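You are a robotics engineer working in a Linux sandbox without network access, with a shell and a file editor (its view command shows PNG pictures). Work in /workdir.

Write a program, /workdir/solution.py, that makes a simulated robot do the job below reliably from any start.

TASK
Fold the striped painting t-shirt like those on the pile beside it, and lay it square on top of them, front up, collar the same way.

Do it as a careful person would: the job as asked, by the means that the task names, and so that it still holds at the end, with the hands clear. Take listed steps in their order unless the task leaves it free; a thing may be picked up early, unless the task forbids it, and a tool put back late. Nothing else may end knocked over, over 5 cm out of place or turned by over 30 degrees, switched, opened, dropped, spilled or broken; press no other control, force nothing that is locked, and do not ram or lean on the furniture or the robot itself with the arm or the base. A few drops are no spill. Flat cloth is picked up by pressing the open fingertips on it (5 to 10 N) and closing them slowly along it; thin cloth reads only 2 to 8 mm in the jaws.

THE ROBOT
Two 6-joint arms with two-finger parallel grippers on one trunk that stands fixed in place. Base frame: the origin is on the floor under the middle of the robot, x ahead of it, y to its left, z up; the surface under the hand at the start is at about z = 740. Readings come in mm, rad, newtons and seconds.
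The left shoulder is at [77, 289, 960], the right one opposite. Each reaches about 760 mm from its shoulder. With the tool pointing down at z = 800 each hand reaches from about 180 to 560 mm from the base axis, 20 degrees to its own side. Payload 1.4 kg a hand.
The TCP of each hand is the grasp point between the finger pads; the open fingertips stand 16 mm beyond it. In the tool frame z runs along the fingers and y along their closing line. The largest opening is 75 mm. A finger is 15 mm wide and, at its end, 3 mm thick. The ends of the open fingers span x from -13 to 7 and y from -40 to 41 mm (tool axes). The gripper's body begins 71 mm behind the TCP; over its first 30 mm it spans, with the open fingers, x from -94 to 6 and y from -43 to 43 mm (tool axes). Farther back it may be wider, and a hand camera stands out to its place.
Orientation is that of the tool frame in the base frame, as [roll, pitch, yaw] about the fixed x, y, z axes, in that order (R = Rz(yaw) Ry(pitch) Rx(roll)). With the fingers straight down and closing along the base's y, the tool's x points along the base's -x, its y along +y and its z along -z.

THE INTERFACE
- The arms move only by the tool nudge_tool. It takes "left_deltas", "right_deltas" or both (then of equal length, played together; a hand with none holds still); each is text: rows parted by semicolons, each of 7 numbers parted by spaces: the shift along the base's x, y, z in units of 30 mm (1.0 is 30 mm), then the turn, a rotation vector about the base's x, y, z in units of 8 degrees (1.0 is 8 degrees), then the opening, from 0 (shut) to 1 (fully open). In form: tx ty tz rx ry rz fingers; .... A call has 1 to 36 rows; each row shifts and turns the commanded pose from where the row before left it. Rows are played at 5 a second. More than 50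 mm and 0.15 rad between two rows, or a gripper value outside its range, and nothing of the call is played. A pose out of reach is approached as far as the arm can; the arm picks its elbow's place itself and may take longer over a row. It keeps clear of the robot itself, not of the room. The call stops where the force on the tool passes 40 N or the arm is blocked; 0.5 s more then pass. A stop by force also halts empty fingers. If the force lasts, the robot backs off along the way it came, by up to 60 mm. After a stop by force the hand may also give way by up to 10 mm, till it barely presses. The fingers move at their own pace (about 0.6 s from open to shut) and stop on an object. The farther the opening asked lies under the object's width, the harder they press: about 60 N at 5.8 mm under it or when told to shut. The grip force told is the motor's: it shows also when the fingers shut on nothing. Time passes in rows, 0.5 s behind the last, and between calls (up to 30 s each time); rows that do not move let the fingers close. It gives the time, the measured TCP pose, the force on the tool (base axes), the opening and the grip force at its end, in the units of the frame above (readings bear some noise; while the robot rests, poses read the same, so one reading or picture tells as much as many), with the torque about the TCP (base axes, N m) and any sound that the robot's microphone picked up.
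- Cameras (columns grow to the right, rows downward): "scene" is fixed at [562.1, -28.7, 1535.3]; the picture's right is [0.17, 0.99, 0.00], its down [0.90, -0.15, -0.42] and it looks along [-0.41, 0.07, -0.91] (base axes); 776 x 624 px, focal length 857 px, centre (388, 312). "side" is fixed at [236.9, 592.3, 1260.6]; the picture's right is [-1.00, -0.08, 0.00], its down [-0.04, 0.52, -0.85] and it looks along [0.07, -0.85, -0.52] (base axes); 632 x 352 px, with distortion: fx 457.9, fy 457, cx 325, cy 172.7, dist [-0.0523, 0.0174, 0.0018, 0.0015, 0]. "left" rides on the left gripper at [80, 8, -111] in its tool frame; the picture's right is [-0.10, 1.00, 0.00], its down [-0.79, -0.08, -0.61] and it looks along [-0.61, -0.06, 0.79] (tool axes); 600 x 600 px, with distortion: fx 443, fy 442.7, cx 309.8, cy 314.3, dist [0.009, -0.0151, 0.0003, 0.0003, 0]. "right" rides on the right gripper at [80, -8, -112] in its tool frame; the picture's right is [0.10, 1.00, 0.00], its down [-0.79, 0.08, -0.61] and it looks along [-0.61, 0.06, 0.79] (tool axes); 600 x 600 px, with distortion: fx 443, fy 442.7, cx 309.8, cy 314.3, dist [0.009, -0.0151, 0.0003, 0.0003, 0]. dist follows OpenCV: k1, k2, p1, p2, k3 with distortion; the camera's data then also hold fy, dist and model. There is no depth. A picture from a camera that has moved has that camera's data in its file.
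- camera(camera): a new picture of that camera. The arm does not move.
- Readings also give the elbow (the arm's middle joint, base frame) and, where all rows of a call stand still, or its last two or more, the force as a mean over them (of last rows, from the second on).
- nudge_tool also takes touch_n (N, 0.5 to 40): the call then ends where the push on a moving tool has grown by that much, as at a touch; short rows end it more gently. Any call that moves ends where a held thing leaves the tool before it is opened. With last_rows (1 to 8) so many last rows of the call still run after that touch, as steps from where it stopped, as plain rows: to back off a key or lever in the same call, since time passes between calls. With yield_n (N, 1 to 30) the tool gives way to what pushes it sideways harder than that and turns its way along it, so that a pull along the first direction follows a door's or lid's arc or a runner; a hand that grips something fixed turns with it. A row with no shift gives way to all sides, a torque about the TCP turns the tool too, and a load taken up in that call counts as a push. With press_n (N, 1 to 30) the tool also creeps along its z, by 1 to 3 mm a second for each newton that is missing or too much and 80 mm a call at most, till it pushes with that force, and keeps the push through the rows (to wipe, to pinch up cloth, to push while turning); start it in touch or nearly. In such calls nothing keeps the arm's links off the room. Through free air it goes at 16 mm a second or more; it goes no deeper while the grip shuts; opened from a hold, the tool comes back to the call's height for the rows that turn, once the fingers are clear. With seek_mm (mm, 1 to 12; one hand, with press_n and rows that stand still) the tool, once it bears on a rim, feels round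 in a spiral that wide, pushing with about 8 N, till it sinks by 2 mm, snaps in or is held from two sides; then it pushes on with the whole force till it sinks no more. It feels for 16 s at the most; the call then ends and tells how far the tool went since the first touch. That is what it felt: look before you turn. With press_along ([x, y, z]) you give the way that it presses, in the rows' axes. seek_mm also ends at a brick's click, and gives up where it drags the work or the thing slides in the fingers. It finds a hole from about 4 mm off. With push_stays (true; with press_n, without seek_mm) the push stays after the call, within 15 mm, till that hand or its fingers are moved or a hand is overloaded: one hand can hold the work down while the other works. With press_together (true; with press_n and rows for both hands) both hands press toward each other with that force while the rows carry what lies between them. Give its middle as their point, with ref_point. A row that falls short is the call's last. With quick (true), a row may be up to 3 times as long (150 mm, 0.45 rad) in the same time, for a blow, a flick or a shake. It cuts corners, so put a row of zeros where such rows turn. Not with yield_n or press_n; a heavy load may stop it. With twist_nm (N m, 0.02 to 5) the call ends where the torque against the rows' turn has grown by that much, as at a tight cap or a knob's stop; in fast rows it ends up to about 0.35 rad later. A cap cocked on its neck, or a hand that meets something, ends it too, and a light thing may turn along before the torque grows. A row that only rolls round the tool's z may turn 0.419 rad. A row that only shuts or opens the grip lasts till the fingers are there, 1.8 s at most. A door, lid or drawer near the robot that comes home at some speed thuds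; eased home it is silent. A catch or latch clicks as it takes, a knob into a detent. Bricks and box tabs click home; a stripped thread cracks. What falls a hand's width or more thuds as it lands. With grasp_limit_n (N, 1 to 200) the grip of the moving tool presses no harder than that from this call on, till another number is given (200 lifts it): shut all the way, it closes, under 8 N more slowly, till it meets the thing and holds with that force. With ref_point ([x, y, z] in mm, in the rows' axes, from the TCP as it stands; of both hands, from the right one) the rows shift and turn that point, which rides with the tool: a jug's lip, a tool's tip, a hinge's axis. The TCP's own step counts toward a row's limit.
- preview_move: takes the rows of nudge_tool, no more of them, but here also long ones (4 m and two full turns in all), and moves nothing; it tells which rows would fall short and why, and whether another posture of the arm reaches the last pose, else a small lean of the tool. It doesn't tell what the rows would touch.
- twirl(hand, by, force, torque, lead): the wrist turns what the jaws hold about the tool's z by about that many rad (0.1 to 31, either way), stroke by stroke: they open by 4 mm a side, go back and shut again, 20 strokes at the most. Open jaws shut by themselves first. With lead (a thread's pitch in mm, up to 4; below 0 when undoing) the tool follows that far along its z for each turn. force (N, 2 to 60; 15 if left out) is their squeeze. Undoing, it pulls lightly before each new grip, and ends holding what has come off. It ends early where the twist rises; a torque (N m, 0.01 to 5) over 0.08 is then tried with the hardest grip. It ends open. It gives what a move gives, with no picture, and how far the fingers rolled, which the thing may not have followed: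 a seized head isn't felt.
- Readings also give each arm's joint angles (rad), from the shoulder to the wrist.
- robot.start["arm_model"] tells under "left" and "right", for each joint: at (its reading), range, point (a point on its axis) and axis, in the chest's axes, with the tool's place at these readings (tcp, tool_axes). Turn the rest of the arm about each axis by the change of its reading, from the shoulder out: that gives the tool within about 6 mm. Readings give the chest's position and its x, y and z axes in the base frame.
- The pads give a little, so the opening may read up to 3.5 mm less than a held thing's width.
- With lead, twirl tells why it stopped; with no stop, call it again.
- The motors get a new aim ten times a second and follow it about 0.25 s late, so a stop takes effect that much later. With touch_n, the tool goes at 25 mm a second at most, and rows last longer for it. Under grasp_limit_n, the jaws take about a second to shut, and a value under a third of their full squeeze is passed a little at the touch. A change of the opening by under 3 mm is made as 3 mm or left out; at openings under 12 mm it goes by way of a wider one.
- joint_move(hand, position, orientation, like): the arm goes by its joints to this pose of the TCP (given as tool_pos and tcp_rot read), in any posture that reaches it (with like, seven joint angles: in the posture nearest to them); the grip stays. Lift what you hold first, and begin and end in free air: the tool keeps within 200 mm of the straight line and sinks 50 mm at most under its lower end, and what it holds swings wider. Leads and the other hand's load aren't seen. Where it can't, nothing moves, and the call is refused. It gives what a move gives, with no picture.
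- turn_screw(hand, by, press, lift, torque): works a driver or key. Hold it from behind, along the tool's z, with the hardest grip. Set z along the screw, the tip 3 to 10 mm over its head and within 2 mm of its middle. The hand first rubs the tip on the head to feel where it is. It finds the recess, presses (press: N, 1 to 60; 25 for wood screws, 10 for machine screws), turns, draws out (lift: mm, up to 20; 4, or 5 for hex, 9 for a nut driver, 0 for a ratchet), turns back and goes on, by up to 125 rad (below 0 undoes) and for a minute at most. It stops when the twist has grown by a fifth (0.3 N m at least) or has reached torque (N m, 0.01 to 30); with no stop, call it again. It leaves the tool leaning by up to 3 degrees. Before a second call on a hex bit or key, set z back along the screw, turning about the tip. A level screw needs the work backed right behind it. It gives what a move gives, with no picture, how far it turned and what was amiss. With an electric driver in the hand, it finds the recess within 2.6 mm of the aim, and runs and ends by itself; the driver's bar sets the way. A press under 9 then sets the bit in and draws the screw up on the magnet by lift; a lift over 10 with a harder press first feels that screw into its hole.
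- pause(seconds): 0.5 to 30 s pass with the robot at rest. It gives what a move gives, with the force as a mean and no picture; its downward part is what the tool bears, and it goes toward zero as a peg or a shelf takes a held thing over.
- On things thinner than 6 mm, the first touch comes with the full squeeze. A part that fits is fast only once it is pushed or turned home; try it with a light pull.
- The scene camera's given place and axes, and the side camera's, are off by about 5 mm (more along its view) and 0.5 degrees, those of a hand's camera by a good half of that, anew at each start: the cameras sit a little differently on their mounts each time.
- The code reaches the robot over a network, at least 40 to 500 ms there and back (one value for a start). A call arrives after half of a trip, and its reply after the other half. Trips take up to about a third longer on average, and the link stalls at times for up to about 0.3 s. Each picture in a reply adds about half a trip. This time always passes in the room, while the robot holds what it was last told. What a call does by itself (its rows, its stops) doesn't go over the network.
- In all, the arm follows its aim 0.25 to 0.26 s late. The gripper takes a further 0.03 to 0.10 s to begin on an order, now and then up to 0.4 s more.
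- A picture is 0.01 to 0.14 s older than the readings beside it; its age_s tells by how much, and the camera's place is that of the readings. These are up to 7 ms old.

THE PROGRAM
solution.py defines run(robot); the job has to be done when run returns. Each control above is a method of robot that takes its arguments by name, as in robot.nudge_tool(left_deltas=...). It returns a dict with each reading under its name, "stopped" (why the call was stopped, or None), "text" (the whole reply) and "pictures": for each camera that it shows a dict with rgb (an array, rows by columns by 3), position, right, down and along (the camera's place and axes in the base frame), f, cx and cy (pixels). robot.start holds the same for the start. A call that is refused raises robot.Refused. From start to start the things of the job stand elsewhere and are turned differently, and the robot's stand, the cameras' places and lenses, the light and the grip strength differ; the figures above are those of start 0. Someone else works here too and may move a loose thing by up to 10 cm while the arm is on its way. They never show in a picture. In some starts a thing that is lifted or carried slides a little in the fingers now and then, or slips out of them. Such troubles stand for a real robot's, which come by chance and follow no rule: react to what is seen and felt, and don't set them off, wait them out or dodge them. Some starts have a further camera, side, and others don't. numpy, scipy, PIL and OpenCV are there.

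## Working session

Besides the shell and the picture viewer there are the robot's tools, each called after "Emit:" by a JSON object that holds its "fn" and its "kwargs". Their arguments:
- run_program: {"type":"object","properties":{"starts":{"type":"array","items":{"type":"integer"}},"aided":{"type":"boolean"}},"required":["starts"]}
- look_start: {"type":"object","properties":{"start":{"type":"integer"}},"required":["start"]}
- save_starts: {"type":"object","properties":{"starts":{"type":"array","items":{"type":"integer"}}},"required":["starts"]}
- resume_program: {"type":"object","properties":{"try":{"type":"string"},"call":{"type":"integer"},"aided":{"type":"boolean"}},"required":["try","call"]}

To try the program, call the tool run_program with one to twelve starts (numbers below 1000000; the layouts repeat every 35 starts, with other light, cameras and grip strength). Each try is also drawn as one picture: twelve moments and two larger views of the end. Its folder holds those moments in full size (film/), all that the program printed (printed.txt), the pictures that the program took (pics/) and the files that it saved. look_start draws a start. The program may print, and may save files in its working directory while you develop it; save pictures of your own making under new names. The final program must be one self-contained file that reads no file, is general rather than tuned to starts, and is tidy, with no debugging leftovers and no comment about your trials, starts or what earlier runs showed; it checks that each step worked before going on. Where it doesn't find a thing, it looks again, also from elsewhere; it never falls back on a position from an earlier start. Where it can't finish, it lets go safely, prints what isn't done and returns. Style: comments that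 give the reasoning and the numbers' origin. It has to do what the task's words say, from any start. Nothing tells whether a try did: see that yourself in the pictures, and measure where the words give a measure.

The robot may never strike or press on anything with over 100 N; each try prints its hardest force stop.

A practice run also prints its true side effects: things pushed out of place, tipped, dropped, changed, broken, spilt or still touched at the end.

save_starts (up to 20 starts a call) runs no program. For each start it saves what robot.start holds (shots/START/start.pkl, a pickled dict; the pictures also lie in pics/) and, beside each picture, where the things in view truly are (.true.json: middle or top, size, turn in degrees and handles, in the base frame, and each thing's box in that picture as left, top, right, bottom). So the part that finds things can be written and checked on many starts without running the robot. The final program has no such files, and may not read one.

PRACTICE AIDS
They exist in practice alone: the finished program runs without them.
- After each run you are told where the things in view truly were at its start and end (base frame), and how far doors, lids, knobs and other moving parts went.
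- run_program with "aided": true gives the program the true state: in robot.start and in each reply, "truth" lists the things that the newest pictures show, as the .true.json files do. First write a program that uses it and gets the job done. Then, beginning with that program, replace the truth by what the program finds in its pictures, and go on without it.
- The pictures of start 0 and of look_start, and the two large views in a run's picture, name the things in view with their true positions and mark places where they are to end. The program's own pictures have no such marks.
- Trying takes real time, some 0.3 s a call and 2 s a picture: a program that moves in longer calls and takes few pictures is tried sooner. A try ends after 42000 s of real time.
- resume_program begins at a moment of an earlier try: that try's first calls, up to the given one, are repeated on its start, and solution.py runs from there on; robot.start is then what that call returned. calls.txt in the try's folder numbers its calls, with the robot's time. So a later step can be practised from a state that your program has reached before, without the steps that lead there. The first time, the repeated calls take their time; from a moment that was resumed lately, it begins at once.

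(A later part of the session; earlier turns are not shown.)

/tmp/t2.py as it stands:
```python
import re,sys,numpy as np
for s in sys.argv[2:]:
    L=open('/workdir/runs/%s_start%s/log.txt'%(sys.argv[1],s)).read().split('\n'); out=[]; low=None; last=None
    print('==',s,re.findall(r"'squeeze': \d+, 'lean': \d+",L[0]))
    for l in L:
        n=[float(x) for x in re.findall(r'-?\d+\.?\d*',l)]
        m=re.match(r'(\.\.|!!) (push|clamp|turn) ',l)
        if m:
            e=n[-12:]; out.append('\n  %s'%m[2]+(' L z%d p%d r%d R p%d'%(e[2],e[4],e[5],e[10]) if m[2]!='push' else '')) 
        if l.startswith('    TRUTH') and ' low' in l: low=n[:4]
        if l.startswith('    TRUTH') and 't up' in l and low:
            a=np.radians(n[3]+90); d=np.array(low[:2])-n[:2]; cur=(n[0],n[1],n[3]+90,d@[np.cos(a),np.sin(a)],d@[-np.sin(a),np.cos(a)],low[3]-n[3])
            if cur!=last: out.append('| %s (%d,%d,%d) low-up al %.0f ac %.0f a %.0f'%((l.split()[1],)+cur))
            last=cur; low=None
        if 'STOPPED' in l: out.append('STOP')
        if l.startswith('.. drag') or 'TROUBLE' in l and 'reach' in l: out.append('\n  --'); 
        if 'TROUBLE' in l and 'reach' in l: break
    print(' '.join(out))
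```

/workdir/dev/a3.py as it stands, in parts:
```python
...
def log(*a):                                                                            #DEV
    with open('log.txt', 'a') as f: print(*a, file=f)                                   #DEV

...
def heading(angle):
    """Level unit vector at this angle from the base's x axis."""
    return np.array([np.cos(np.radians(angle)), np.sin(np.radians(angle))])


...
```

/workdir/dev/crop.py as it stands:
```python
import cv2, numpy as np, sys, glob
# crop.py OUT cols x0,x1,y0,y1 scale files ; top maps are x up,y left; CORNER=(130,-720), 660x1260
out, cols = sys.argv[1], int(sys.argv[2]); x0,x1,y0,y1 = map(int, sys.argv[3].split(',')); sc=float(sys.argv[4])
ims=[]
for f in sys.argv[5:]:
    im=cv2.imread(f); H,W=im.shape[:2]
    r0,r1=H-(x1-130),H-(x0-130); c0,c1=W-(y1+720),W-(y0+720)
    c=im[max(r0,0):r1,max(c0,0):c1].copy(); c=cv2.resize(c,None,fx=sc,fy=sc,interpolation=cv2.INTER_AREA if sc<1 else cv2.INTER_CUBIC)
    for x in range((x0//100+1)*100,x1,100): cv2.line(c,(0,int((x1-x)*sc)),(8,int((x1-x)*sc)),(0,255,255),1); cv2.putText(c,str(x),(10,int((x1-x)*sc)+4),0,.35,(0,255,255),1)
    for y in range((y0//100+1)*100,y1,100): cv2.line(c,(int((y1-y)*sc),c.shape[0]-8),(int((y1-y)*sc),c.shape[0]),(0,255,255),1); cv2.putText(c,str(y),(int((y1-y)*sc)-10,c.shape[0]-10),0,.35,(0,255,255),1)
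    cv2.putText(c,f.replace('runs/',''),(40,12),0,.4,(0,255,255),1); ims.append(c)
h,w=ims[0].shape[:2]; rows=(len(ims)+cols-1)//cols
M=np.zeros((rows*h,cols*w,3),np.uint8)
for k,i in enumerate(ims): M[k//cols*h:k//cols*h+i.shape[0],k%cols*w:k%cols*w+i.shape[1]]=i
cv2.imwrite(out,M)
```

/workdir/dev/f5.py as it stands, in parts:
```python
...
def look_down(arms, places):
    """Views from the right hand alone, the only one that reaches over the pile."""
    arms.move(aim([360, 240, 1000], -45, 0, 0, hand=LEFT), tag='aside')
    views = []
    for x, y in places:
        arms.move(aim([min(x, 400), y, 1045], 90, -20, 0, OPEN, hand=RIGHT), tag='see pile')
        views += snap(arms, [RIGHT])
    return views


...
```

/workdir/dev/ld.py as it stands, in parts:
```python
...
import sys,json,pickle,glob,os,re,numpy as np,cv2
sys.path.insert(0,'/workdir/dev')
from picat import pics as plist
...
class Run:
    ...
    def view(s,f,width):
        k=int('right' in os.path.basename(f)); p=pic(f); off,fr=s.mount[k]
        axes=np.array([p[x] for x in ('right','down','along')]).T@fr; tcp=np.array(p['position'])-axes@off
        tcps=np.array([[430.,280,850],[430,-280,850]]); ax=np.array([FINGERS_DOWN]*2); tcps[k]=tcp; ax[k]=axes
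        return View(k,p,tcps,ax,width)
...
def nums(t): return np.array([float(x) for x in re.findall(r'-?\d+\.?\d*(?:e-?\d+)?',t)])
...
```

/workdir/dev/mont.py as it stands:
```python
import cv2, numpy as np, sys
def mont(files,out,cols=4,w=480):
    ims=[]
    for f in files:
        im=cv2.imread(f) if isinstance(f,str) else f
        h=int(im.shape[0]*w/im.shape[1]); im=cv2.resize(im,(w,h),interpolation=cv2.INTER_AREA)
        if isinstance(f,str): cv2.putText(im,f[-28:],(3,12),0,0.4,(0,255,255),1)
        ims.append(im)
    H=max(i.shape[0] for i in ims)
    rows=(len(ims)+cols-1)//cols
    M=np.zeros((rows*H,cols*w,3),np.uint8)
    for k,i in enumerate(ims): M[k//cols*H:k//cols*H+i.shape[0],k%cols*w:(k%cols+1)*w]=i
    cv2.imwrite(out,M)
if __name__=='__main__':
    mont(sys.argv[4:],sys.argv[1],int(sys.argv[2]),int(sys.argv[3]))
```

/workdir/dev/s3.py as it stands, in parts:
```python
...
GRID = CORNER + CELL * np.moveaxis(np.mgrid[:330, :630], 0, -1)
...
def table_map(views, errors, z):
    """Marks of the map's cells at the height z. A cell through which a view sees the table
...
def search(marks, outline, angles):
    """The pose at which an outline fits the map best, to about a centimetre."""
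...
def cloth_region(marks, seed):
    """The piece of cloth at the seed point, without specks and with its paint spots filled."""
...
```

```bash
cd /workdir; for s in 140 150 155 146 172 159 163 149 152 168 166 154; do echo "=== $s $(head -1 runs/016_start$s/log.txt | grep -oE "'(roll|depth|squeeze|wider)': [0-9.]*" | tr -d "'" | tr '\n' ' ')"; grep -E "FAILED|TROUBLE|GRIP|OFF|RESULT|S4 length" runs/016_start$s/log.txt | sed -e 's/^ *//; s/ lag.*//; s/\(\.[0-9]\)[0-9]*$/\1/' | cut -c1-90 | tr '\n' ';'; echo; done
```

```text
=== 140 roll: 3 depth: 7 squeeze: 4 wider: 4 
GRIP [3.2 3.4];GRIP [2.9 2.2];OFF [ -27.2 -260.7] -75.5;OFF [-68.6 -56.8] -73.8;OFF [ 0.9 -0.3] 0.0;GRIP [2.7 3.1];S4 length 395 span 150 aside 0 trail 250;RESULT [  6.7 -14. ] [13.4 28. ];RESULT [ 1.3 -0.6] [ 3.2 36.2];
=== 150 roll: 6 depth: 7 squeeze: 7 wider: 4 
GRIP [3.2 2.9];GRIP [3.2 2.5];OFF [  33.9 -303.6] -75.1;OFF [-20.9 -56.7] -72.6;OFF [-13.    8.8] 2.7;OFF [-15.3   2.5] 0.2;OFF [-9.3 -1.1] 1.4;GRIP [4.7 2.9];S4 length 399 span 144 aside 0 trail 256;RESULT [-1.2 -9.8] [2.4 6.9];RESULT [ 0.4 -7.9] [8.4 9. ];
=== 155 roll: 3 depth: 12 squeeze: 5.5 wider: 4 
TROUBLE fold_first_side a move was stopped: stopped in row 3 (left hand): the arm was bloc;FAILED a place is out of reach;
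=== 146 roll: 6 depth: 12 squeeze: 4 wider: 4 
GRIP [3.5 2.9];GRIP [2.9 2.9];OFF [ -48.3 -171.3] -75.5;OFF [-68.6 -60.6] -72.5;OFF [-2.7 -5.3] 0.5;GRIP [3.2 3.2];S4 length 393 span 136 aside 2 trail 247;RESULT [  4.8 -10.7] [23.8 13.5];RESULT [  4.6 -12.7] [15.7 11.6];
=== 172 roll: 3 depth: 7 squeeze: 7 wider: 4 
GRIP [3.2 3.1];GRIP [5.8 3.1];OFF [ -27.9 -362.9] -78.2;OFF [-78.9 -56.1] -76.4;TROUBLE fold_onto_pile a place is out of reach;OFF [-24.5 -62.7] -15.2;OFF [  0.2 -11.4] 1.4;GRIP [2.9 2. ];S4 length 397 span 145 aside 2 trail 253;RESULT [ -1.3 -23.3] [6.3 6.3];TROUBLE return_pile a move was stopped: stopped in row 1 (left hand): the arm was blocked ;TROUBLE return_pile the pile is not back in its place;FAILED the pile is not back in its place;RESULT [-11.6  -3.6] [-3.  22.2];
=== 159 roll: 6 depth: 7 squeeze: 5.5 wider: 4 
GRIP [3.3 3.3];GRIP [3.9 2.4];OFF [  19.9 -309.4] -76.8;OFF [-33.3 -51.4] -74.6;OFF [-19.2 -53.9] -2.8;OFF [  2.7 -20.4] -9.1;OFF [-10.2  -1.5] -2.8;GRIP [3.2 4.2];S4 length 395 span 145 aside -2 trail 251;RESULT [ -2.6 -13.7] [13.9 12.5];RESULT [-0.7 -9.5] [ 9.3 11.9];
=== 163 roll: 3 depth: 12 squeeze: 4 wider: 14 
GRIP [6.1 3. ];GRIP [3.  3.4];OFF [ -47.  -267.4] -76.5;OFF [-81.3 -64.8] -75.2;OFF [-9.8 -3.6] -0.4;OFF [-8.8 -0.8] 1.0;OFF [-4.7 96.3] 1.1;OFF [-20.3 -79.7] 1.1;TROUBLE fold_onto_pile the pile could not be set in line with the shirt;OFF [-5.3 -7. ] -1.6;GRIP [3.4 3. ];S4 length 387 span 150 aside -1 trail 240;RESULT [  2.9 -31.4] [10.8  9.3];RESULT [  2.2 -11.9] [ 8.2 11.1];
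=== 149 roll: 6 depth: 12 squeeze: 7 wider: 14 
GRIP [4.2 4.5];GRIP [4.8 3.5];OFF [   3.4 -161.4] -76.6;OFF [-14.6 -52.8] -75.1;OFF [1.9 2.1] 2.5;GRIP [3.8 4.8];S4 length 387 span 147 aside -2 trail 240;RESULT [  4.3 -18.1] [16.6 14. ];RESULT [ -0.8 -19.3] [11.6 12.6];
=== 152 roll: 3 depth: 7 squeeze: 5.5 wider: 14 
GRIP [3.4 3.1];GRIP [2.9 4.7];OFF [ -44.5 -221.8] -75.6;OFF [-72.8 -63.8] -73.0;OFF [2.9 6. ] 0.3;GRIP [2.6 3.1];S4 length 394 span 159 aside -2 trail 249;RESULT [  6.2 -15.8] [ 9.  26.5];TROUBLE return_pile the pile is not back in its place;TROUBLE return_pile the pile is not back in its place;FAILED the pile is not back in its place;RESULT [-5.8 -8.2] [-9.3 40.6];
=== 168 roll: 6 depth: 7 squeeze: 4 wider: 14 
GRIP [3.3 3.3];GRIP [4.1 4.1];OFF [  13.9 -296.8] -77.0;OFF [-30.1 -47.7] -75.2;OFF [-2.2 -1.1] 0.3;GRIP [3.7 3.3];S4 length 400 span 153 aside -3 trail 257;RESULT [ -4.2 -17.4] [13.3 20.3];RESULT [-13.9 -17.8] [ 9.6 11.3];
=== 166 roll: 3 depth: 12 squeeze: 7 wider: 14 
GRIP [3.2 3. ];GRIP [2.9 3.6];OFF [ -56.1 -220.6] -77.8;OFF [-77.5 -64.1] -76.0;OFF [-0.6 -1.5] 0.1;GRIP [5.7 4.8];S4 length 387 span 147 aside 0 trail 240;RESULT [  6.  -15.9] [12.3 12.5];RESULT [  3.1 -19.6] [ 8.3 13.1];
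=== 154 roll: 6 depth: 12 squeeze: 5.5 wider: 14 
GRIP [3.3 3.1];GRIP [3.1 2.9];OFF [  -0.  -211.8] -76.2;OFF [-29.3 -52.3] -73.9;OFF [ 1.2 -0.7] 1.0;GRIP [3.3 3.3];S4 length 393 span 150 aside -4 trail 247;RESULT [  5.1 -10.1] [14.7 23.1];RESULT [-0.5 -8.4] [ 6.9 16.7];
```

```bash
cd /workdir; F=""; for s in 140 150 146 172 159 163 149 152 168 166 154; do F="$F $(ls runs/016_start$s/top*_done.png | head -1)"; done; python3 dev/crop.py /tmp/a.png 4 270,600,-350,-10 1.1 $F
```

```text
(no output)
```

View /tmp/a.png

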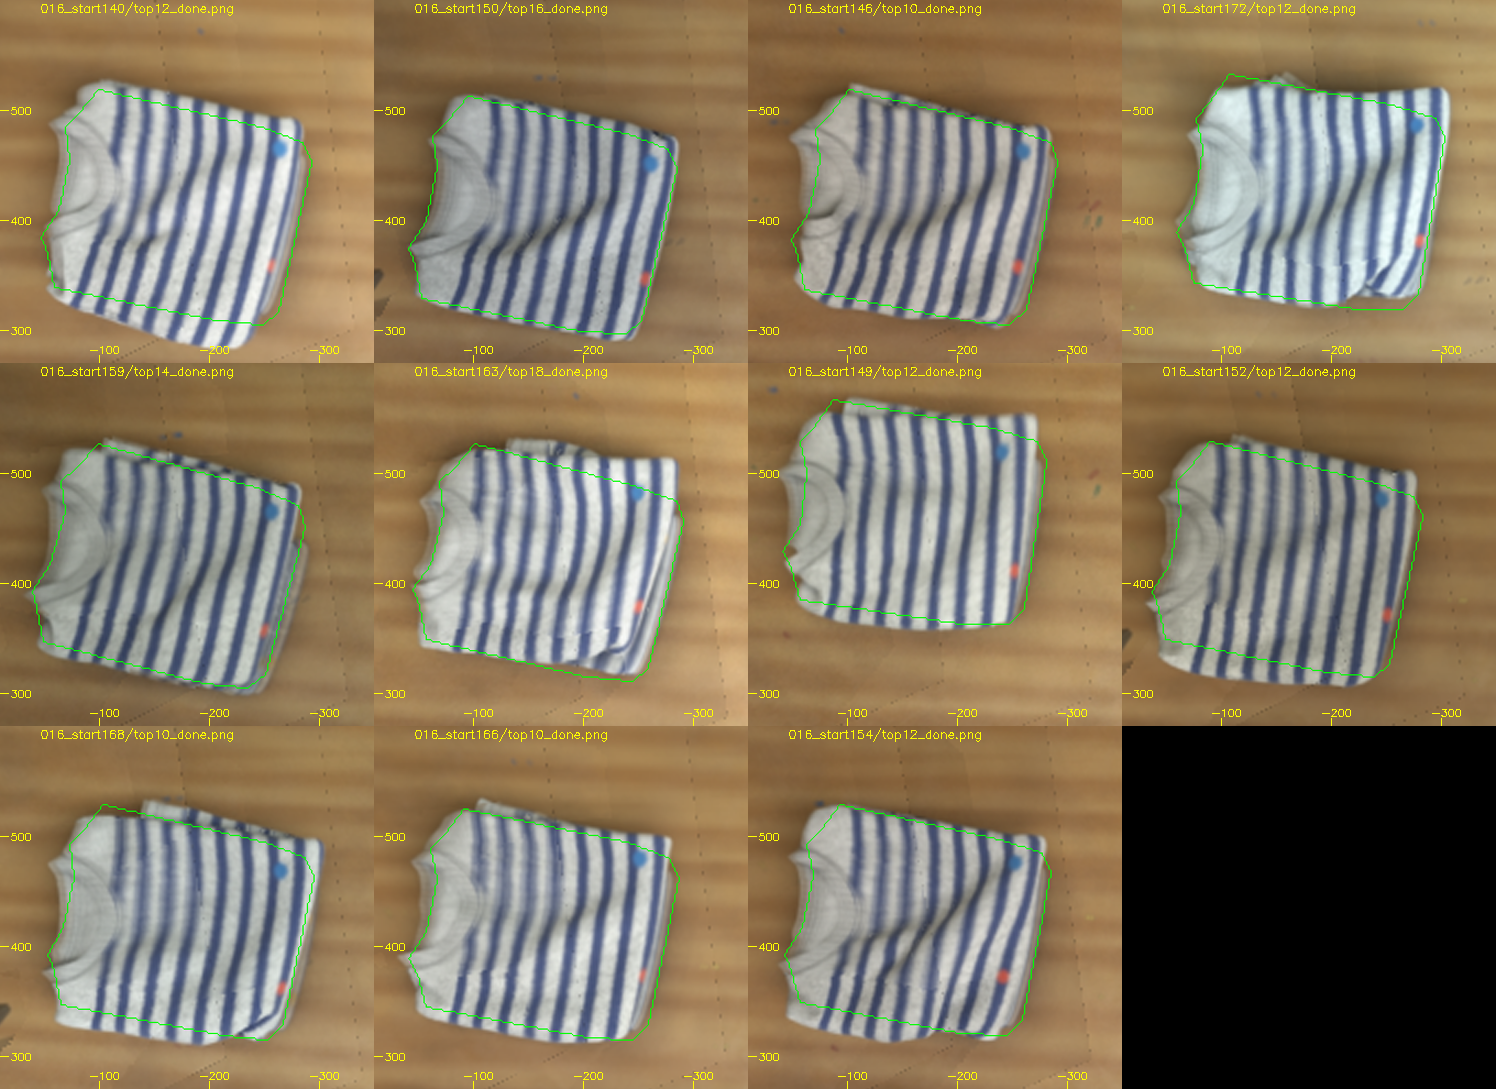

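```bash
cd /workdir; grep -E "SHIRT|SLIDE|PREVIEW|STOPPED|CUT|!!|slide s|let go s|hover s" runs/016_start155/log.txt | cut -c1-330 | head -14; echo; grep -E "PREVIEW|STOPPED|CUT|!!|PILE|TROUBLE" runs/016_start172/log.txt | cut -c1-250 | sed -e 's/agree.*//' | awk '!/CUT/ || c++%6==0' | head -24
```

```text
    SHIRT [251.6 -71.8  21.4] agree 0.92 1.00 [ 0.1 -1.1  1.   0.   1.   0.8  0.3  0.4  1.2  2.8  0.4 -0.5]
    SLIDE [-84  -4] [ 303.    93.3  326.8 -187.3]
.. slide slack/stand/table/gap [  8.  25.  52. 117.] rows [9, 26, 15, 27] of 34 end [ 281.   89.  880.  -10.  -20.   -0.  304. -192.  880.   10.  -20.    0.]
    SHIRT [159.4 -78.4  21.7] agree 0.98 1.00 [ 0.2 -0.4  0.4  0.2  1.   1.  -0.2  0.   1.3  2.8  0.4 -1.1]
.. hover slack/stand/table/gap [ 8. 47. 82. 16.] rows [12, 15, 15, 13] of 16 end [ 224. -159.  783.   11.  -23.   -1.  552.  -23.  779.   32.   28.   -1.]
     CUT 12 tips [252.4 -81.3 850.2 548.  -85.2 855. ] w [46.1 46.1]
     CUT 0 tips [251.5 -90.9 848.9 549.9 -87.6 842.4] w [46.1 46.1]
[hover] rows 3 t=50.7 real 4 STOPPED stopped in row 3 (left hand): the arm was blocked (forearm on the other arm); the commanded pose is now the measured one ['the left forearm leant on something, up to 43 N', 'hardest press of base, trunk or arm so far: 42 N', 'stopped in row 3 (left hand): the arm was blocked (forearm on the o
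     CUT 1 tips [ 240.1 -130.5  812.2  553.7  -56.5  795.9] w [46.1 46.1]
   PREVIEW 0 right hand would fall short: row 8 (row 8: the arm would meet the other arm; short by 10.0 mm and 0.0 rad; another posture of the arm reaches the last pose)
.. let go slack/stand/table/gap [ 10.  63. 130.  25.] rows [7, 4, 0, 0] of 8 end [ 240. -131.  880.   13.  -13.   -8.  554.  -56.  880.   32.   20.    1.]
     CUT 7 tips [ 239.5 -122.   897.9  575.8 -110.8  895.7] w [40.  40.3]
     CUT 0 tips [ 241.2 -124.2  898.2  566.3  -91.3  883.1] w [40.  40.3]
     CUT 0 tips [ 241.3 -124.2  898.3  566.3  -91.3  883. ] w [40.  40.3]

    PILE [ 332.7 -520.6    0.8  228.2  194.2] meant None 
    PILE [ 332.7 -525.2    1.2  227.3  186. ] meant [ 332.7 -520.6    0.8  228.2  194.2] 
    PILE [ 333.9 -210.6    2.6  226.6  186.4] meant [ 332.7 -205.     1.2  228.2  194.2] 
   PREVIEW 0 left hand would fall short: row 8 (row 8: the arm would meet the other arm; short by 24.0 mm and 0.052 rad; another posture of the arm reaches the last pose)
   PREVIEW 10 left hand would fall short: row 8, 9, 10 (row 8: the arm would meet the other arm; short by 21.0 mm and 0.07 rad; no clear posture reaches the last pose from here; it does with the tool turned by [-0.209, 0.0, -0.489] rad about the base
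   PREVIEW 22 left hand would fall short: row 9, 10 (row 9: the arm would meet the other arm; short by 24.0 mm and 0.157 rad; no clear posture reaches the last pose from here; it does with the tool turned by [-0.07, -0.175, -0.175] rad about the base
     CUT 8 tips [ 292.1 -145.   819.3  557.4 -196.5  826.3] w [ 0.  74.3]
TROUBLE fold_onto_pile a place is out of reach
    PILE [ 387.4 -229.6   63.9  236.8  214.3] meant [ 422.1 -170.6   79.   228.2  194.2] 
   PREVIEW 0 left hand would fall short: row 18 (row 18: the arm would meet the other arm; short by 28.0 mm and 0.035 rad; another posture of the arm reaches the last pose)
   PREVIEW 10 left hand would fall short: row 19, 20, 21, 22, 23, 24, 25, 26, 27, 28, 29, 30 (row 19: the arm would meet the robot's body; short by 32.0 mm and 0.105 rad; another posture of the arm reaches the last pose)
   PREVIEW 22 left hand would fall short: row 19, 20, 21, 22, 23, 24, 25, 26, 27, 28, 29, 30 (row 19: the arm would meet the robot's body; short by 14.0 mm and 0.07 rad; another posture of the arm reaches the last pose)
   PREVIEW 0 left hand would fall short: row 7, 8, 10 (row 7: the arm would meet the other arm; short by 21.0 mm and 0.07 rad; another posture of the arm reaches the last pose)
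   PREVIEW 10 left hand would fall short: row 8, 9, 10 (row 8: the arm would meet the other arm; short by 23.0 mm and 0.087 rad; no clear posture reaches the last pose from here; it does with the tool turned by [-0.122, -0.367, -0.367] rad about the 
    PILE [ 421.2 -182.2   80.6  234.8  185. ] meant [ 423.2 -172.6   79.2  228.2  194.2] 
   PREVIEW 0 left hand would fall short: row 22, 23, 25 (row 22: the arm would meet the other arm; short by 5.0 mm and 0.017 rad; no clear posture reaches the last pose from here)
   PREVIEW 10 left hand would fall short: row 23, 25 (row 23: the arm would meet the other arm; short by 14.0 mm and 0.035 rad; no clear posture reaches the last pose from here)
   PREVIEW 0 right hand would fall short: row 1, 2 (row 1: the arm would meet the other arm; short by 5.0 mm and 0.017 rad; no clear posture reaches the last pose from here)
   PREVIEW 10 right hand would fall short: row 2 (row 2: the arm would meet the other arm; short by 12.0 mm and 0.017 rad; no clear posture reaches the last pose from here)
   PREVIEW 0 left hand would fall short: row 14, 15, 16, 17, 18, 19, 20, 21, 22, 23, 24, 25, 26, 27 (row 14: the arm would meet the other arm; short by 16.0 mm and 0.017 rad; another posture of the arm reaches the last pose)
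   PREVIEW 10 left hand would fall short: row 15, 16, 17, 18 (row 15: the arm would meet the other arm; short by 31.0 mm and 0.279 rad; another posture of the arm reaches the last pose)
   PREVIEW 22 left hand would fall short: row 13, 14, 15, 16 (row 13: the arm would meet the other arm; short by 27.0 mm and 0.192 rad; another posture of the arm reaches the last pose)
     CUT 12 tips [ 287.4 -135.1  907.6  559.9 -206.9  907. ] w [ 0.  74.7]
[clamp] rows 17 t=203.8 real 2 STOPPED stopped in row 1 (left hand): the arm was blocked (arm near the other arm); the commanded pose is now the measured one ['left hand out of reach, approached as far as the arm can: row 1 (row 1: the arm would meet
```

```bash
cd /workdir; sed -i "s/re.findall(r\"'squeeze': \\\\d+, 'lean': \\\\d+\",L\[0\])/re.findall(r\"'squeeze': [\\\\d.]+, 'face': [^)]+\",L[0])/" /tmp/t2.py; python3 /tmp/t2.py 016 140 150 146 152 168 166 154 | sed -e 's/low-up //g; s/ | shape.*//' | grep -v "^  --" | cut -c1-100; for s in 140 150 146 152 168 166 154; do echo -n "$s | "; for t in clamp turn; do grep -A6 -m1 -E "^(\.\.|!!) $t" runs/016_start$s/log.txt | grep -m1 " off" | sed -e 's/ *off//; s/ F .*//' | tr '\n' ' '; done; echo; done
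```

```text
== 140 ["'squeeze': 4, 'face': (-172, 0, 42, 3, -1"]
| shirt (330,-425,1) al 10 ac 4 a -2 
  push
  clamp L z750 p0 r42 R p-12 | clamped (331,-212,5) al 12 ac 5 a -1 
  turn L z750 p0 r42 R p-7 | turned (407,-168,76) al 13 ac -5 a 1
  clamp L z750 p0 r42 R p-7 | clamped (406,-168,78) al 13 ac -7 a 0 
  turn L z750 p0 r42 R p-12 | turned (330,-202,6) al 14 ac 3 a 0 | pile (330,-202,6) al 15 ac 2 a 0 
  push | pile (342,-433,4) al 13 ac 4 a -5 
  push | pile (342,-429,4) al 13 ac 3 a -5 
  push | pile (342,-429,4) al 13 ac 4 a -5 
  push | pile (342,-428,4) al 13 ac 3 a -5
== 150 ["'squeeze': 7, 'face': (-172, 0, 42, 3, -1"]
| shirt (380,-475,1) al 10 ac 4 a -2 
  push
  clamp L z750 p0 r42 R p-12 | clamped (380,-215,6) al 13 ac 5 a -1 
  turn L z750 p-1 r43 R p-9
  clamp L z750 p-3 r39 R p-3 | clamped (391,-151,83) al 12 ac -16 a -3 
  turn L z750 p0 r42 R p-9
  clamp L z750 p-4 r39 R p-3 | clamped (392,-154,76) al 13 ac -12 a 2 
  turn L z750 p0 r42 R p-8
  clamp L z750 p-1 r43 R p-10 | clamped (395,-157,78) al 13 ac -14 a 1 
  turn L z750 p0 r42 R p-12 | turned (379,-198,6) al 15 ac -3 a 0 | pile (379,-196,5) al 16 ac -3 a 
  push | pile (395,-472,-1) al 14 ac -5 a 0
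== 146 ["'squeeze': 4, 'face': (-172, 0, 42, 3, -1"]
| shirt (330,-325,1) al 10 ac 4 a -2 
  push
  clamp L z750 p0 r42 R p-12 | clamped (331,-209,6) al 14 ac 5 a -1 
  turn L z750 p-2 r43 R p-8 | turned (406,-168,76) al 13 ac -5 a 1
  clamp L z750 p-2 r38 R p2 | clamped (403,-168,78) al 12 ac -10 a 0 
  turn L z750 p0 r42 R p-12 | turned (336,-199,5) al 15 ac -1 a -1 | pile (336,-199,5) al 16 ac -1 a
  push | pile (342,-324,-1) al 14 ac -5 a -1
== 152 ["'squeeze': 5.5, 'face': (-90, 43, 0, 10, -3"]
| shirt (330,-375,1) al 10 ac 4 a -2 
  push
  clamp L z748 p43 r0 R p-12 | clamped (330,-209,5) al 12 ac 5 a 0 
  turn L z748 p42 r-1 R p-8 | turned (417,-157,77) al 13 ac -5 a 0
  clamp L z748 p42 r-1 R p-7 | clamped (420,-157,78) al 12 ac -3 a 0 
  turn L z748 p43 r0 R p-12 | turned (333,-207,3) al 25 ac 14 a 7 | pile (334,-207,3) al 24 ac 14 a 
  push | pile (341,-380,-7) al 23 ac 7 a 6
== 168 ["'squeeze': 4, 'face': (-90, 43, 0, 10, -3"]
| shirt (380,-475,1) al 10 ac 4 a -2 
  push
  clamp L z748 p43 r0 R p-12 | clamped (378,-213,4) al 12 ac 4 a -1 
  turn L z748 p42 r0 R p-8 | turned (415,-166,78) al -9 ac -4 a 0
  clamp L z748 p42 r-1 R p-8 | clamped (412,-164,80) al -11 ac -8 a -2 
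  turn L z748 p43 r0 R p-12 | turned (385,-204,7) al -10 ac 8 a 1 
  clamp L z748 p43 r0 R p-12 | clamped (384,-198,10) al -10 ac 4 a 0 
  turn L z748 p43 r0 R p-12 | turned (384,-202,4) al -9 ac 2 a 0 | pile (385,-202,4) al -10 ac 2 a 0
  clamp L z748 p43 r0 R p-12 | clamped (385,-196,8) al -9 ac 4 a 0 
  turn L z748 p43 r0 R p-12 | turned (387,-202,2) al -10 ac 1 a 1 | pile (387,-202,1) al -10 ac 1 a 
  push | pile (411,-478,-3) al -11 ac -2 a 2 
  push | pile (411,-474,-1) al -10 ac -0 a 2
== 166 ["'squeeze': 7, 'face': (-90, 43, 0, 10, -3"]
| shirt (330,-375,1) al 10 ac 4 a -2 
  push
  clamp L z748 p43 r0 R p-12 | clamped (332,-212,4) al 12 ac 5 a 0 
  turn L z748 p43 r0 R p-5 | turned (417,-163,79) al 12 ac -7 a 0
  clamp L z748 p44 r-1 R p-5 | clamped (419,-163,79) al 12 ac -6 a 0 
  turn L z748 p43 r0 R p-12 | turned (330,-205,4) al 19 ac 5 a 0 | pile (329,-204,4) al 20 ac 4 a 0 
  push | pile (337,-379,-2) al 18 ac -1 a 0
== 154 ["'squeeze': 5.5, 'face': (-90, 43, 0, 10, -3"]
| shirt (380,-375,1) al 10 ac 4 a -2 
  push
  clamp L z748 p43 r0 R p-12 | clamped (382,-207,5) al 12 ac 4 a -1 
  turn L z748 p42 r-1 R p-7 | turned (417,-161,78) al 13 ac -7 a 0
  clamp L z748 p40 r-2 R p-6 | clamped (419,-161,79) al 13 ac -7 a 0 
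  turn L z748 p43 r0 R p-12 | turned (385,-203,4) al 14 ac 4 a 0 | pile (385,-203,4) al 15 ac 3 a 0 
  push | pile (396,-376,-1) al 14 ac -1 a 0
140 |  [-0.7 -1.7  5.2 -0.7  1.1 -1.6]  [ -0.7 -14.5  11.7   7.4  -0.7  -3.8] 
150 |  [-1.1 -5.6  4.3 -3.6  3.  -2.6]  [ 16.1  -1.8   3.7 -24.7   5.9  -6.4] 
146 |  [ 0.2  0.9  1.   0.7 -2.1 -1.7]  [-0.9 -2.6 -2.1  2.9  0.5 -2.8] 
152 |  [-1.9 -1.3  2.7  0.5  0.  -1.9]  [  2.6 -10.8   5.2   7.5  -1.4  -7.1] 
168 |  [ 0.8 -7.5  8.9 -2.2  4.4 -0.3]  [  5.5 -11.9  13.5  -1.8  -3.3  -6.5] 
166 |  [-0.2 -2.6  4.8  0.8  0.8 -4. ]  [  2.8 -10.1   5.4   4.9  -2.8  -9.1] 
154 |  [-0.6 -0.9  4.2 -1.4  0.8 -2.5]  [ 0.5 -7.   5.9  4.2 -1.6 -7.1] 
```

```bash
cd /workdir; python3 - <<'E'
import re,glob,numpy as np
rows=[]
for d in sorted(glob.glob('runs/01[456]_start*')):
    t=open(d+'/log.txt').read(); m=re.search(r'^    pinch (.*)$',t,re.M); 
    if not m: continue
    n=np.array([float(x) for x in re.findall(r'-?\d+\.?\d*',m[1])]); seg=t[m.start():]; e=seg.find('[release]'); seg=seg[:e] if e>0 else seg
    sl=re.findall(r'SLIDE \[(.*?)\]',t)
    a=n[:2]-[60,300]; b=n[2:4]-[60,-300]; ua,ub=a/np.hypot(*a),b/np.hypot(*b); tt=np.linalg.solve(np.c_[ua,-ub],[0,-600])
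    rows.append((tt[0]-np.hypot(*a),d[5:],n[:4].round(),n[4:].round(),sl,seg.count('PREVIEW'),seg.count('CUT'),round(np.hypot(*b))))
for r in sorted(rows,key=lambda r:r[0])[:16]: print(round(r[0]),*r[1:])
E
grep -A8 -m1 "^.. turn" runs/016_start150/log.txt | cut -c1-200;  grep -c PREVIEW runs/016_start*/log.txt | tr '\n' ' ' | sed 's/runs.016_start//g; s/.log.txt//g'; grep -h -A1 PREVIEW runs/016_start{140,150,146,152,168,166,154}/log.txt | cut -c1-150 | head -20
```

```text
48 016_start155 [ 222. -155.  552.  -23.] [ 10. -23.  -0.  32.  20.  -0.] ['-84  -4'] 1 9 564
54 014_start5 [ 212. -121.  525.   47.] [ 18. -34.  -0.  38.  23.   0.   1.   0.] ['-88  -8'] 5 0 580
57 015_start5 [ 213. -134.  537.   11.] [ 13. -35.  -0.  34.  21.   0.] ['-88  -8'] 2 0 570
68 014_start3 [ 260. -162.  612. -116.] [ 13. -15.  -1.  18.  27.   0.  17.   0.] ['-40   8'] 1 0 582
77 015_start3 [ 246. -165.  600. -141.] [ 14. -22.  -1.  14.  20.   0.] ['-40   4'] 1 0 563
93 015_start7 [216. -81. 550.  40.] [  8. -26.   0.  30.  23.   0.] ['-52 -32', '-16 -24'] 1 0 596
109 015_start17 [212. -66. 551.  38.] [  5. -27.   0.  27.  25.   0.] ['-52 -40'] 1 0 596
124 014_start1 [ 212. -108.  567. -103.] [ -6. -33.  -0.  11.  17.   0.   6.   0.] [] 0 0 544
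126 016_start172 [ 220. -145.  569. -209.] [  6. -26.  -1.  -0.   9.   0.] [] 0 0 517
127 016_start140 [213. -74. 564. -27.] [ -4. -20.  -0.  18.  23.   0.] ['-40  -8'] 0 0 574
127 015_start1 [ 212. -102.  567.  -97.] [ -8. -33.  -0.  11.  18.   0.] [] 0 1 546
132 014_start9 [281. -39. 601. -24.] [-9. -4. -0. 13. 31.  0. -0.  1.] ['-48 -48'] 0 0 607
138 016_start168 [221. -81. 576. -78.] [-12. -20.  -0.  11.  17.   0.] [] 0 0 562
141 015_start4 [214. -39. 565.  15.] [ -3. -26.  -0.  20.  25.   0.] ['-68 -28'] 0 0 595
147 016_start150 [ 234.  -82.  588. -110.] [-17. -19.  -0.   6.  18.   0.] ['-56   0'] 0 0 561
150 015_start8 [216. -48. 571. -30.] [ -9. -24.  -0.  13.  21.   0.] ['-40 -12'] 0 0 578
.. turn slack/stand/table/gap [ 8. 24. 43. 15.] rows [16, 11, 14, 14] of 18 end [ 325. -143.  750.  -96.   -1.   43.  498. -186.  751.  -15.   -9.    0.]
[turn] rows 18 t=134.6 real 24  
     off [ 16.1  -1.8   3.7 -24.7   5.9  -6.4] F [0.8, -4.3, -2.0] [-10.7, -1.8, 1.5] w [ 0.  74.9]
.. lag slack/stand/table/gap [ 8. 20. 45. 18.] rows [1, 1, 0, 0] of 3 end [ 309. -141.  750.  -96.   -1.   43.  523. -192.  751.  -15.   -3.    0.]
[lag] rows 3 t=135.8 real 6  
     off [ 20.7  -0.4   7.9 -43.3   9.2  -7.2] F [1.0, -3.7, -2.4] [-4.4, 0.3, -0.3] w [ 0.  74.9]
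    TRUTH turned t up [ 396. -150.  804.] [-13.] [22]
    TRUTH turned hirt [494. 171. 747.] [502. 405. 757. 563. 365. 746. 413.  70. 745. 502.  71. 764.] [444. -21. 742.] [768.]
.. unclamp slack/stand/table/gap [ 7. 12. 46. 15.] rows [9, 5, 0, 8] of 10 end [ 275. -130.  889.  -98.    2.   42.  548. -199.  890.  -20.    5.   13.]
140:0 146:5 149:2 150:6 152:1 154:3 155:1 159:5 163:12 166:0 168:2 172:15    PREVIEW 0 left hand would fall short: row 16, 17, 18, 19, 20, 21, 22, 23, 24, 25, 26, 27, 28 (row 16: the arm would meet the robot's body; short by
   PREVIEW 10 left hand would fall short: row 17, 18, 19, 20, 21, 22, 23, 24, 25, 26, 27, 28 (row 17: the arm would meet the robot's body; short by 32
.. clamp slack/stand/table/gap [ 7. 33. 47. 37.] rows [2, 19, 27, 27] of 28 end [ 313. -136.  750.  -94.   -3.   39.  488. -171.  751.  -12.   -3.    
--
   PREVIEW 0 left hand would fall short: row 16, 17, 18, 19, 20, 21, 22, 23, 24, 25, 26, 27, 28 (row 16: the arm would meet the robot's body; short by
   PREVIEW 10 left hand would fall short: row 17, 18, 19, 20, 21, 22, 23, 24, 25, 26, 27, 28 (row 17: the arm would meet the robot's body; short by 31
.. clamp slack/stand/table/gap [ 8. 33. 47. 27.] rows [12, 15, 27, 15] of 28 end [ 312. -138.  750.  -95.   -4.   39.  485. -180.  751.  -14.   -3.   
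--
   PREVIEW 0 left hand would fall short: row 25 (row 25: the arm would meet the other arm; short by 16.0 mm and 0.035 rad; no clear posture reaches th
   PREVIEW 10 left hand would fall short: row 25 (row 25: the arm would meet the other arm; short by 14.0 mm and 0.017 rad; no clear posture reaches t
.. drag slack/stand/table/gap [  7. 120.  93.  37.] rows [12, 0, 0, 24] of 25 end [ 295. -309. 1037.  -59.   58.   -4.  436. -340. 1037.   29.   18.  
--
   PREVIEW 0 left hand would fall short: row 7, 8 (row 7: the arm would meet the other arm; short by 4.0 mm and 0.0 rad; another posture of the arm re
.. unclamp slack/stand/table/gap [ 7. 21. 46. 25.] rows [9, 6, 0, 8] of 10 end [ 276. -134.  889.  -97.    8.   40.  547. -197.  890.  -17.    7.   11
--
   PREVIEW 0 left hand would fall short: row 24 (row 24: the arm would meet the other arm; short by 16.0 mm and 0.017 rad; no clear posture reaches th
   PREVIEW 10 left hand would fall short: row 25 (row 25: the arm would meet the other arm; short by 12.0 mm and 0.035 rad; no clear posture reaches t
.. drag slack/stand/table/gap [  5. 123.  87.  37.] rows [9, 0, 0, 2] of 25 end [ 309. -309. 1037.  -60.   58.   -5.  442. -338. 1037.   29.   18.   -
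--
   PREVIEW 0 left hand would fall short: row 18 (row 18: the arm would meet the other arm; short by 18.0 mm and 0.157 rad; another posture of the arm 
```

```bash
cd /workdir; cat > /tmp/t3.py <<'E'
import sys; sys.path.insert(0,'/workdir/dev')
from ld import *
np.set_printoptions(precision=0)
for s in sys.argv[2:]:
    R=Run('/workdir/runs/%s_start%s'%(sys.argv[1],s)); t=R.log; m=re.search(r'^(\.\.|!!) drag.*end (.*)$',t,re.M)
    if not m: continue
    pile=nums(re.findall(r'PILE \[(.*?)\]',t[:m.start()])[-1]); A=np.array([heading(pile[2]),heading(pile[2]+90)]); loc=lambda p:(np.asarray(p)[...,:2]-pile[:2])@A.T
    off=nums(re.findall(r'OFF (.*)',t[:m.start()])[-1]); seg=t[m.start():]
    out=[]
    for tag in ('drag','S4'):
        q=re.search(r'^(\.\.|!!) %s .*end (.*)$'%tag,seg,re.M); e=nums(q[2]).reshape(2,6); o=nums(re.search(r'off \[(.*?)\]',seg[q.start():])[1]).reshape(2,3)
        out.append(loc(e[:,:3]+o).ravel())
    tr=nums(re.search(r'TRUTH done hirt (.*)',seg)[1]); up=nums(re.search(r'TRUTH done t up (.*)',seg)[1])
    # fold end and shoulders from the views
    tag=[k for k,(tg,f) in enumerate(R.P) if tg=='release3'][-1]; fs=[f for tg,f in R.P[tag:] if tg.startswith('see pile') and 'right' in f][:3]
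    V=[R.view(f,75) for f in fs]; reg=cloth_region(table_map(V,R.errors,805),pile[:2]); P=loc(GRID[reg>0])
    sd=[(P[abs(P[:,0]-a)<6,1].max(),P[abs(P[:,0]-a)<6,1].min()) for a in (-85,0,65)]
    print(s,'off',off,'slab',loc(up[:2]),round(up[3]+90-pile[2]),'drag',out[0],'end',out[1],'hem',loc(tr[3:9].reshape(2,3)).ravel(),'neck',loc(tr[15:17]),'mid',loc(tr[:2]),'sides',np.ravel(sd),'len',P[:,0].min().round(),P[:,0].max().round(),'cut',seg[:seg.index('[release]')].count('CUT'))
E
python3 /tmp/t3.py 016 140 150 146 172 159 163 149 152 168 166 154 2>/dev/null | tr -d '.' | tr -s ' '; python3 /tmp/t3.py 015 5 3 18 25 2>/dev/null | tr -d '.' | tr -s ' '; for s in 140 150 146 172 159 163 149 152 168 166 154; do grep SHAPE runs/016_start$s/log.txt | sed -n 2p | sed -e "s/.*angle/$s/; s/corners.*widths//"; done
```

```text
140 -12.5 ends [ 54.7 499.3]  [191.1 192.  189.8 192.9 188.7]
150 -13.7 ends [ 67.3 514.4]  [190.2 186.9 190.1 193.6 186.3]
146 -12.4 ends [ 57.2 500.5]  [187.7 183.3 185.1 187.  183.5]
172 -10.5 ends [ 41.3 482.5]  [185.9 188.7 185.1 194.3 188.5]
159 -12.1 ends [ 59.6 502.3]  [188.4 185.1 183.5 183.7 177.5]
163 -11.8 ends [ 57.7 496.6]  [191.8 185.4 182.3 190.6 177.9]
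149 -11.5 ends [ 63.1 499.8]  [185.5 182.  183.6 182.8 180.4]
152 -12.3 ends [ 60.5 502.2]  [191.6 185.7 184.  185.9 182.7]
168 -11.8 ends [ 46.9 498.7]  [190.6 187.  179.9 188.6 179.3]
166 -10.9 ends [ 50.7 492.1]  [189.1 184.8 186.2 186.7 182.9]
154 -11.8 ends [ 56.  499.1]  [192.2 186.2 182.2 188.2 181.3]
```

```bash
cd /workdir; sed -i "s/slab',loc(up\[:2\])/slab',loc(up[:2])/; s/up=nums(re.search(r'TRUTH done t up (.\*)',seg)\[1\])/q=re.search(r'TRUTH done t up (.*)',seg); up=nums(q[1]) if q else np.r_[pile[:2],0,pile[2]-90]/" /tmp/t3.py; python3 /tmp/t3.py 016 140 150 146 172 159 163 149 152 168 166 154 2>&1 | tr -d '.' | tr -s ' ' | tail -14
```

```text
Traceback (most recent call last):
 File "/tmp/t3py", line 15, in <module>
 tag=[k for k,(tg,f) in enumerate(RP) if tg=='release3'][-1]; fs=[f for tg,f in RP[tag:] if tgstartswith('see pile') and 'right' in f][:3]
 ~~~~~~~~~~~~~~~~~~~~~~~~~~~~~~~~~~~~~~~~~~~~~~~~~~~~^^^^
IndexError: list index out of range
```

```bash
cd /workdir; sed -i "s/if tg=='release3'\]/if tg.startswith('S4')]/" /tmp/t3.py; python3 /tmp/t3.py 016 140 150 146 172 159 163 149 152 168 166 154 2>&1 | tr -d '.' | tr -s ' ' | tail -14;  python3 /tmp/t3.py 015 5 3 18 25 2>/dev/null | tr -d '.' | tr -s ' '
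```

```text
140 off [ 1 -0 0] slab [2 2] -1 drag [-153 74 -155 -73] end [ 68 79 67 -71] hem [ 94 41 89 -35] neck [114 -3] mid [1 4] sides [ 110 -103 115 -101 108 -100] len -1060 1210 cut 0
150 off [-9 -1 1] slab [ 5 -0] 0 drag [-161 73 -164 -69] end [ 64 76 66 -68] hem [ 83 37 68 -32] neck [102 1] mid [-10 -0] sides [ 96 -99 98 -100 98 -98] len -1110 1080 cut 0
146 off [-3 -5 1] slab [3 4] -2 drag [-151 66 -154 -67] end [ 66 68 66 -64] hem [ 96 38 88 -30] neck [115 10] mid [3 7] sides [ 90 -96 100 -95 103 -97] len -1060 1280 cut 0
172 off [ 0 -11 1] slab [-3 13] 3 drag [-159 66 -158 -77] end [ 64 71 69 -71] hem [ 84 15 69 -84] neck [101 18] mid [-15 -2] sides [ 81 -113 98 -95 101 -94] len -1140 1120 cut 0
159 off [-10 -2 -3] slab [ 6 -10] 4 drag [-155 70 -159 -70] end [ 67 72 64 -66] hem [ 85 19 77 -27] neck [109 12] mid [-4 2] sides [ 92 -103 97 -102 104 -98] len -1140 1200 cut 0
163 off [-5 -7 -2] slab [-1 2] -1 drag [-145 74 -149 -70] end [ 69 76 66 -67] hem [ 94 -12 62 -88] neck [116 17] mid [ -0 -13] sides [ 82 -119 91 -111 97 -91] len -1090 1170 cut 0
149 off [2 2 3] slab [3 7] -1 drag [-145 75 -148 -65] end [ 65 76 67 -62] hem [ 81 6 82 -54] neck [115 32] mid [1 4] sides [ 89 -105 104 -95 105 -96] len -1070 1210 cut 0
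152 off [3 6 0] slab [3 3] -1 drag [-154 79 -156 -72] end [ 65 82 67 -70] hem [ 87 19 72 -42] neck [111 15] mid [-2 -0] sides [ 96 -102 111 -102 116 -102] len -1060 1140 cut 0
168 off [-2 -1 0] slab [8 5] 1 drag [-161 77 -163 -70] end [ 65 81 67 -66] hem [ 75 27 53 -40] neck [109 23] mid [-13 4] sides [ 89 -99 105 -105 110 -86] len -1150 1200 cut 0
166 off [-1 -2 0] slab [2 1] -1 drag [-143 73 -146 -70] end [ 66 73 65 -66] hem [ 97 12 82 -45] neck [115 9] mid [ 1 -2] sides [ 89 -101 101 -97 103 -100] len -1060 1180 cut 0
154 off [ 1 -1 1] slab [3 2] -1 drag [-152 79 -154 -70] end [ 64 80 67 -65] hem [ 91 43 77 -26] neck [113 11] mid [1 4] sides [ 92 -97 111 -94 112 -92] len -1060 1180 cut 0
5 off [ 3 -9 0] slab [ 5 -1] 0 drag [-170 67 -164 -76] end [ 65 68 67 -75] hem [ 89 55 78 -15] neck [98 -5] mid [-11 3] sides [ 102 -101 105 -96 100 -91] len -1110 1070 cut 0
3 off [ 5 -1 1] slab [-3 5] 0 drag [-171 64 -177 -75] end [ 65 65 65 -72] hem [86 68 72 -7] neck [98 -1] mid [-15 4] sides [ 91 -100 96 -94 97 -93] len -1080 1120 cut 0
18 off [ 8 -8 1] slab [9 6] 0 drag [-140 75 -145 -70] end [ 66 75 64 -69] hem [83 73 67 10] neck [93 -4] mid [-13 11] sides [103 -93 104 -96 106 -99] len -1170 1060 cut 0
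25 off [ 6 -2 1] slab [5 6] -1 drag [-131 69 -133 -73] end [ 67 67 69 -72] hem [87 60 76 -6] neck [96 -9] mid [-14 8] sides [101 -93 101 -99 100 -98] len -1140 1120 cut 0
```

```bash
cd /workdir; cat > /tmp/t4.py <<'E'
import sys; sys.path.insert(0,'/workdir/dev')
from ld import *
np.set_printoptions(precision=0)
for rs in sys.argv[1:]:
    r,s=rs.split(':'); t=open('/workdir/runs/%s_start%s/log.txt'%(r,s)).read(); m=re.search(r'^(\.\.|!!) drag.*end (.*)$',t,re.M)
    pre,seg=t[:m.start()],t[m.start():]
    pile=nums(re.findall(r'PILE \[(.*?)\]',pre)[-1]); A=np.array([heading(pile[2]),heading(pile[2]+90)]); loc=lambda p:(np.asarray(p)[...,:2]-pile[:2])@A.T
    sa=nums(re.findall(r'SHAPE angle (\S+)',pre)[-1])[0]; B=np.array([heading(sa+90),heading(sa+180)])
    e=nums(re.findall(r'pinch slack.*end (.*)',pre)[-1]).reshape(2,6)[:,:2]; o=nums(re.findall(r'off \[(.*?)\]',pre)[-1]).reshape(2,3)[:,:2]
    sp=nums(re.findall(r'    pinch \[(.*?)\]',pre)[-1]).reshape(2,2)
    h0=nums(re.findall(r'TRUTH (?:pile|shape) hirt (.*)',pre)[-1]); h0=h0[3:9].reshape(2,3)
    sh=re.findall(r'corners \[(.*?)\] \[(.*?)\]',pre)[-1]; c1=nums(sh[1]).reshape(2,2); mid=c1[:,0].mean()
    hem0=-(h0[:,:2]@heading(sa)-mid).mean()
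    tr=nums(re.search(r'TRUTH done hirt (.*)',seg)[1]); hem=loc(tr[3:9].reshape(2,3))
    D=nums(m[2]).reshape(2,6)[:,:3]+nums(re.search(r'off \[(.*?)\]',seg)[1]).reshape(2,3)
    d=lambda p:((p[0]-p[1])[:2]@B.T)
    print(rs,'spots L-R',d(sp),'meas',d(e+o),'dragend',d(D),'dz %.0f'%(D[0,2]-D[1,2]),'pile-strip %.1f'%(pile[2]-90-sa),'hem shift %.0f'%(hem[:,1].mean()-hem0),'hem skew %.0f'%(hem[0,0]-hem[1,0]),re.findall(r'GRIP (\[.*?\])',pre)[-1])
E
python3 /tmp/t4.py 016:{140,150,146,172,159,163,149,152,168,166,154} 015:{5,3,18,25,17,9} | tr -s ' '
```

```text
016:140 spots L-R [ 1. 171.] meas [ 2. 150.] dragend [ 2. 147.] dz 3 pile-strip 0.0 hem shift -5 hem skew 6 [2.7 3.1]
016:150 spots L-R [ -4. 165.] meas [ -3. 146.] dragend [ 0. 142.] dz 1 pile-strip 1.4 hem shift -11 hem skew 14 [4.7 2.9]
016:146 spots L-R [ -2. 157.] meas [ -2. 138.] dragend [ 2. 133.] dz -2 pile-strip 0.5 hem shift -10 hem skew 8 [3.2 3.2]
016:172 spots L-R [ -3. 166.] meas [ -4. 145.] dragend [ -4. 143.] dz -2 pile-strip 1.4 hem shift -44 hem skew 15 [2.9 2. ]
016:159 spots L-R [ 2. 166.] meas [ -0. 145.] dragend [ 10. 140.] dz 1 pile-strip -2.8 hem shift -19 hem skew 8 [3.2 4.2]
016:163 spots L-R [ -1. 160.] meas [ -2. 138.] dragend [ 8. 144.] dz -4 pile-strip -1.6 hem shift -60 hem skew 32 [3.4 3. ]
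016:149 spots L-R [ -5. 157.] meas [ -8. 137.] dragend [ -3. 140.] dz 7 pile-strip 2.5 hem shift -25 hem skew -1 [3.8 4.8]
016:152 spots L-R [ -2. 169.] meas [ -6. 147.] dragend [ 1. 151.] dz 2 pile-strip 0.4 hem shift -21 hem skew 14 [2.6 3.1]
016:168 spots L-R [ -3. 164.] meas [ -3. 144.] dragend [ 1. 147.] dz 5 pile-strip 0.4 hem shift -18 hem skew 23 [3.7 3.3]
016:166 spots L-R [ -2. 158.] meas [ -4. 135.] dragend [ 2. 143.] dz 0 pile-strip 0.1 hem shift -28 hem skew 15 [5.7 4.8]
016:154 spots L-R [ -4. 160.] meas [ -8. 141.] dragend [ -1. 149.] dz 1 pile-strip 1.1 hem shift -2 hem skew 14 [3.3 3.3]
015:5 spots L-R [ -0. 172.] meas [ 4. 155.] dragend [ -7. 142.] dz 1 pile-strip 0.5 hem shift -0 hem skew 11 [3.6 2.1]
015:3 spots L-R [ -1. 169.] meas [ 4. 149.] dragend [ 2. 139.] dz -0 pile-strip 1.3 hem shift -2 hem skew 14 [2.6 3.3]
015:18 spots L-R [ -1. 172.] meas [ 5. 151.] dragend [ 2. 145.] dz 2 pile-strip 1.1 hem shift 15 hem skew 16 [5.8 2.1]
015:25 spots L-R [ -1. 165.] meas [ 5. 151.] dragend [ -2. 142.] dz 0 pile-strip 1.4 hem shift 8 hem skew 11 [2.7 3.4]
015:17 spots L-R [ -0. 158.] meas [ 4. 146.] dragend [ 3. 136.] dz 2 pile-strip 0.6 hem shift -7 hem skew 11 [4.2 2.2]
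015:9 spots L-R [ -0. 162.] meas [ 2. 150.] dragend [ -1. 134.] dz 5 pile-strip 1.7 hem shift 1 hem skew 7 [4.1 4.1]
```

```bash
cd /workdir; python3 dev/mont.py /tmp/a.png 4 380 $(python3 dev/picat.py drag1:scene,drag1:right runs/016_start{172,163,149,140}); F=""; for s in 172 163 149 140; do n=$(ls runs/016_start$s/top*_done.png | head -1); F="$F $(ls runs/016_start$s/top*_shape.png | tail -1)"; done; python3 dev/crop.py /tmp/b.png 2 330,650,-120,450 0.9 $F
```

```text
(no output)
```

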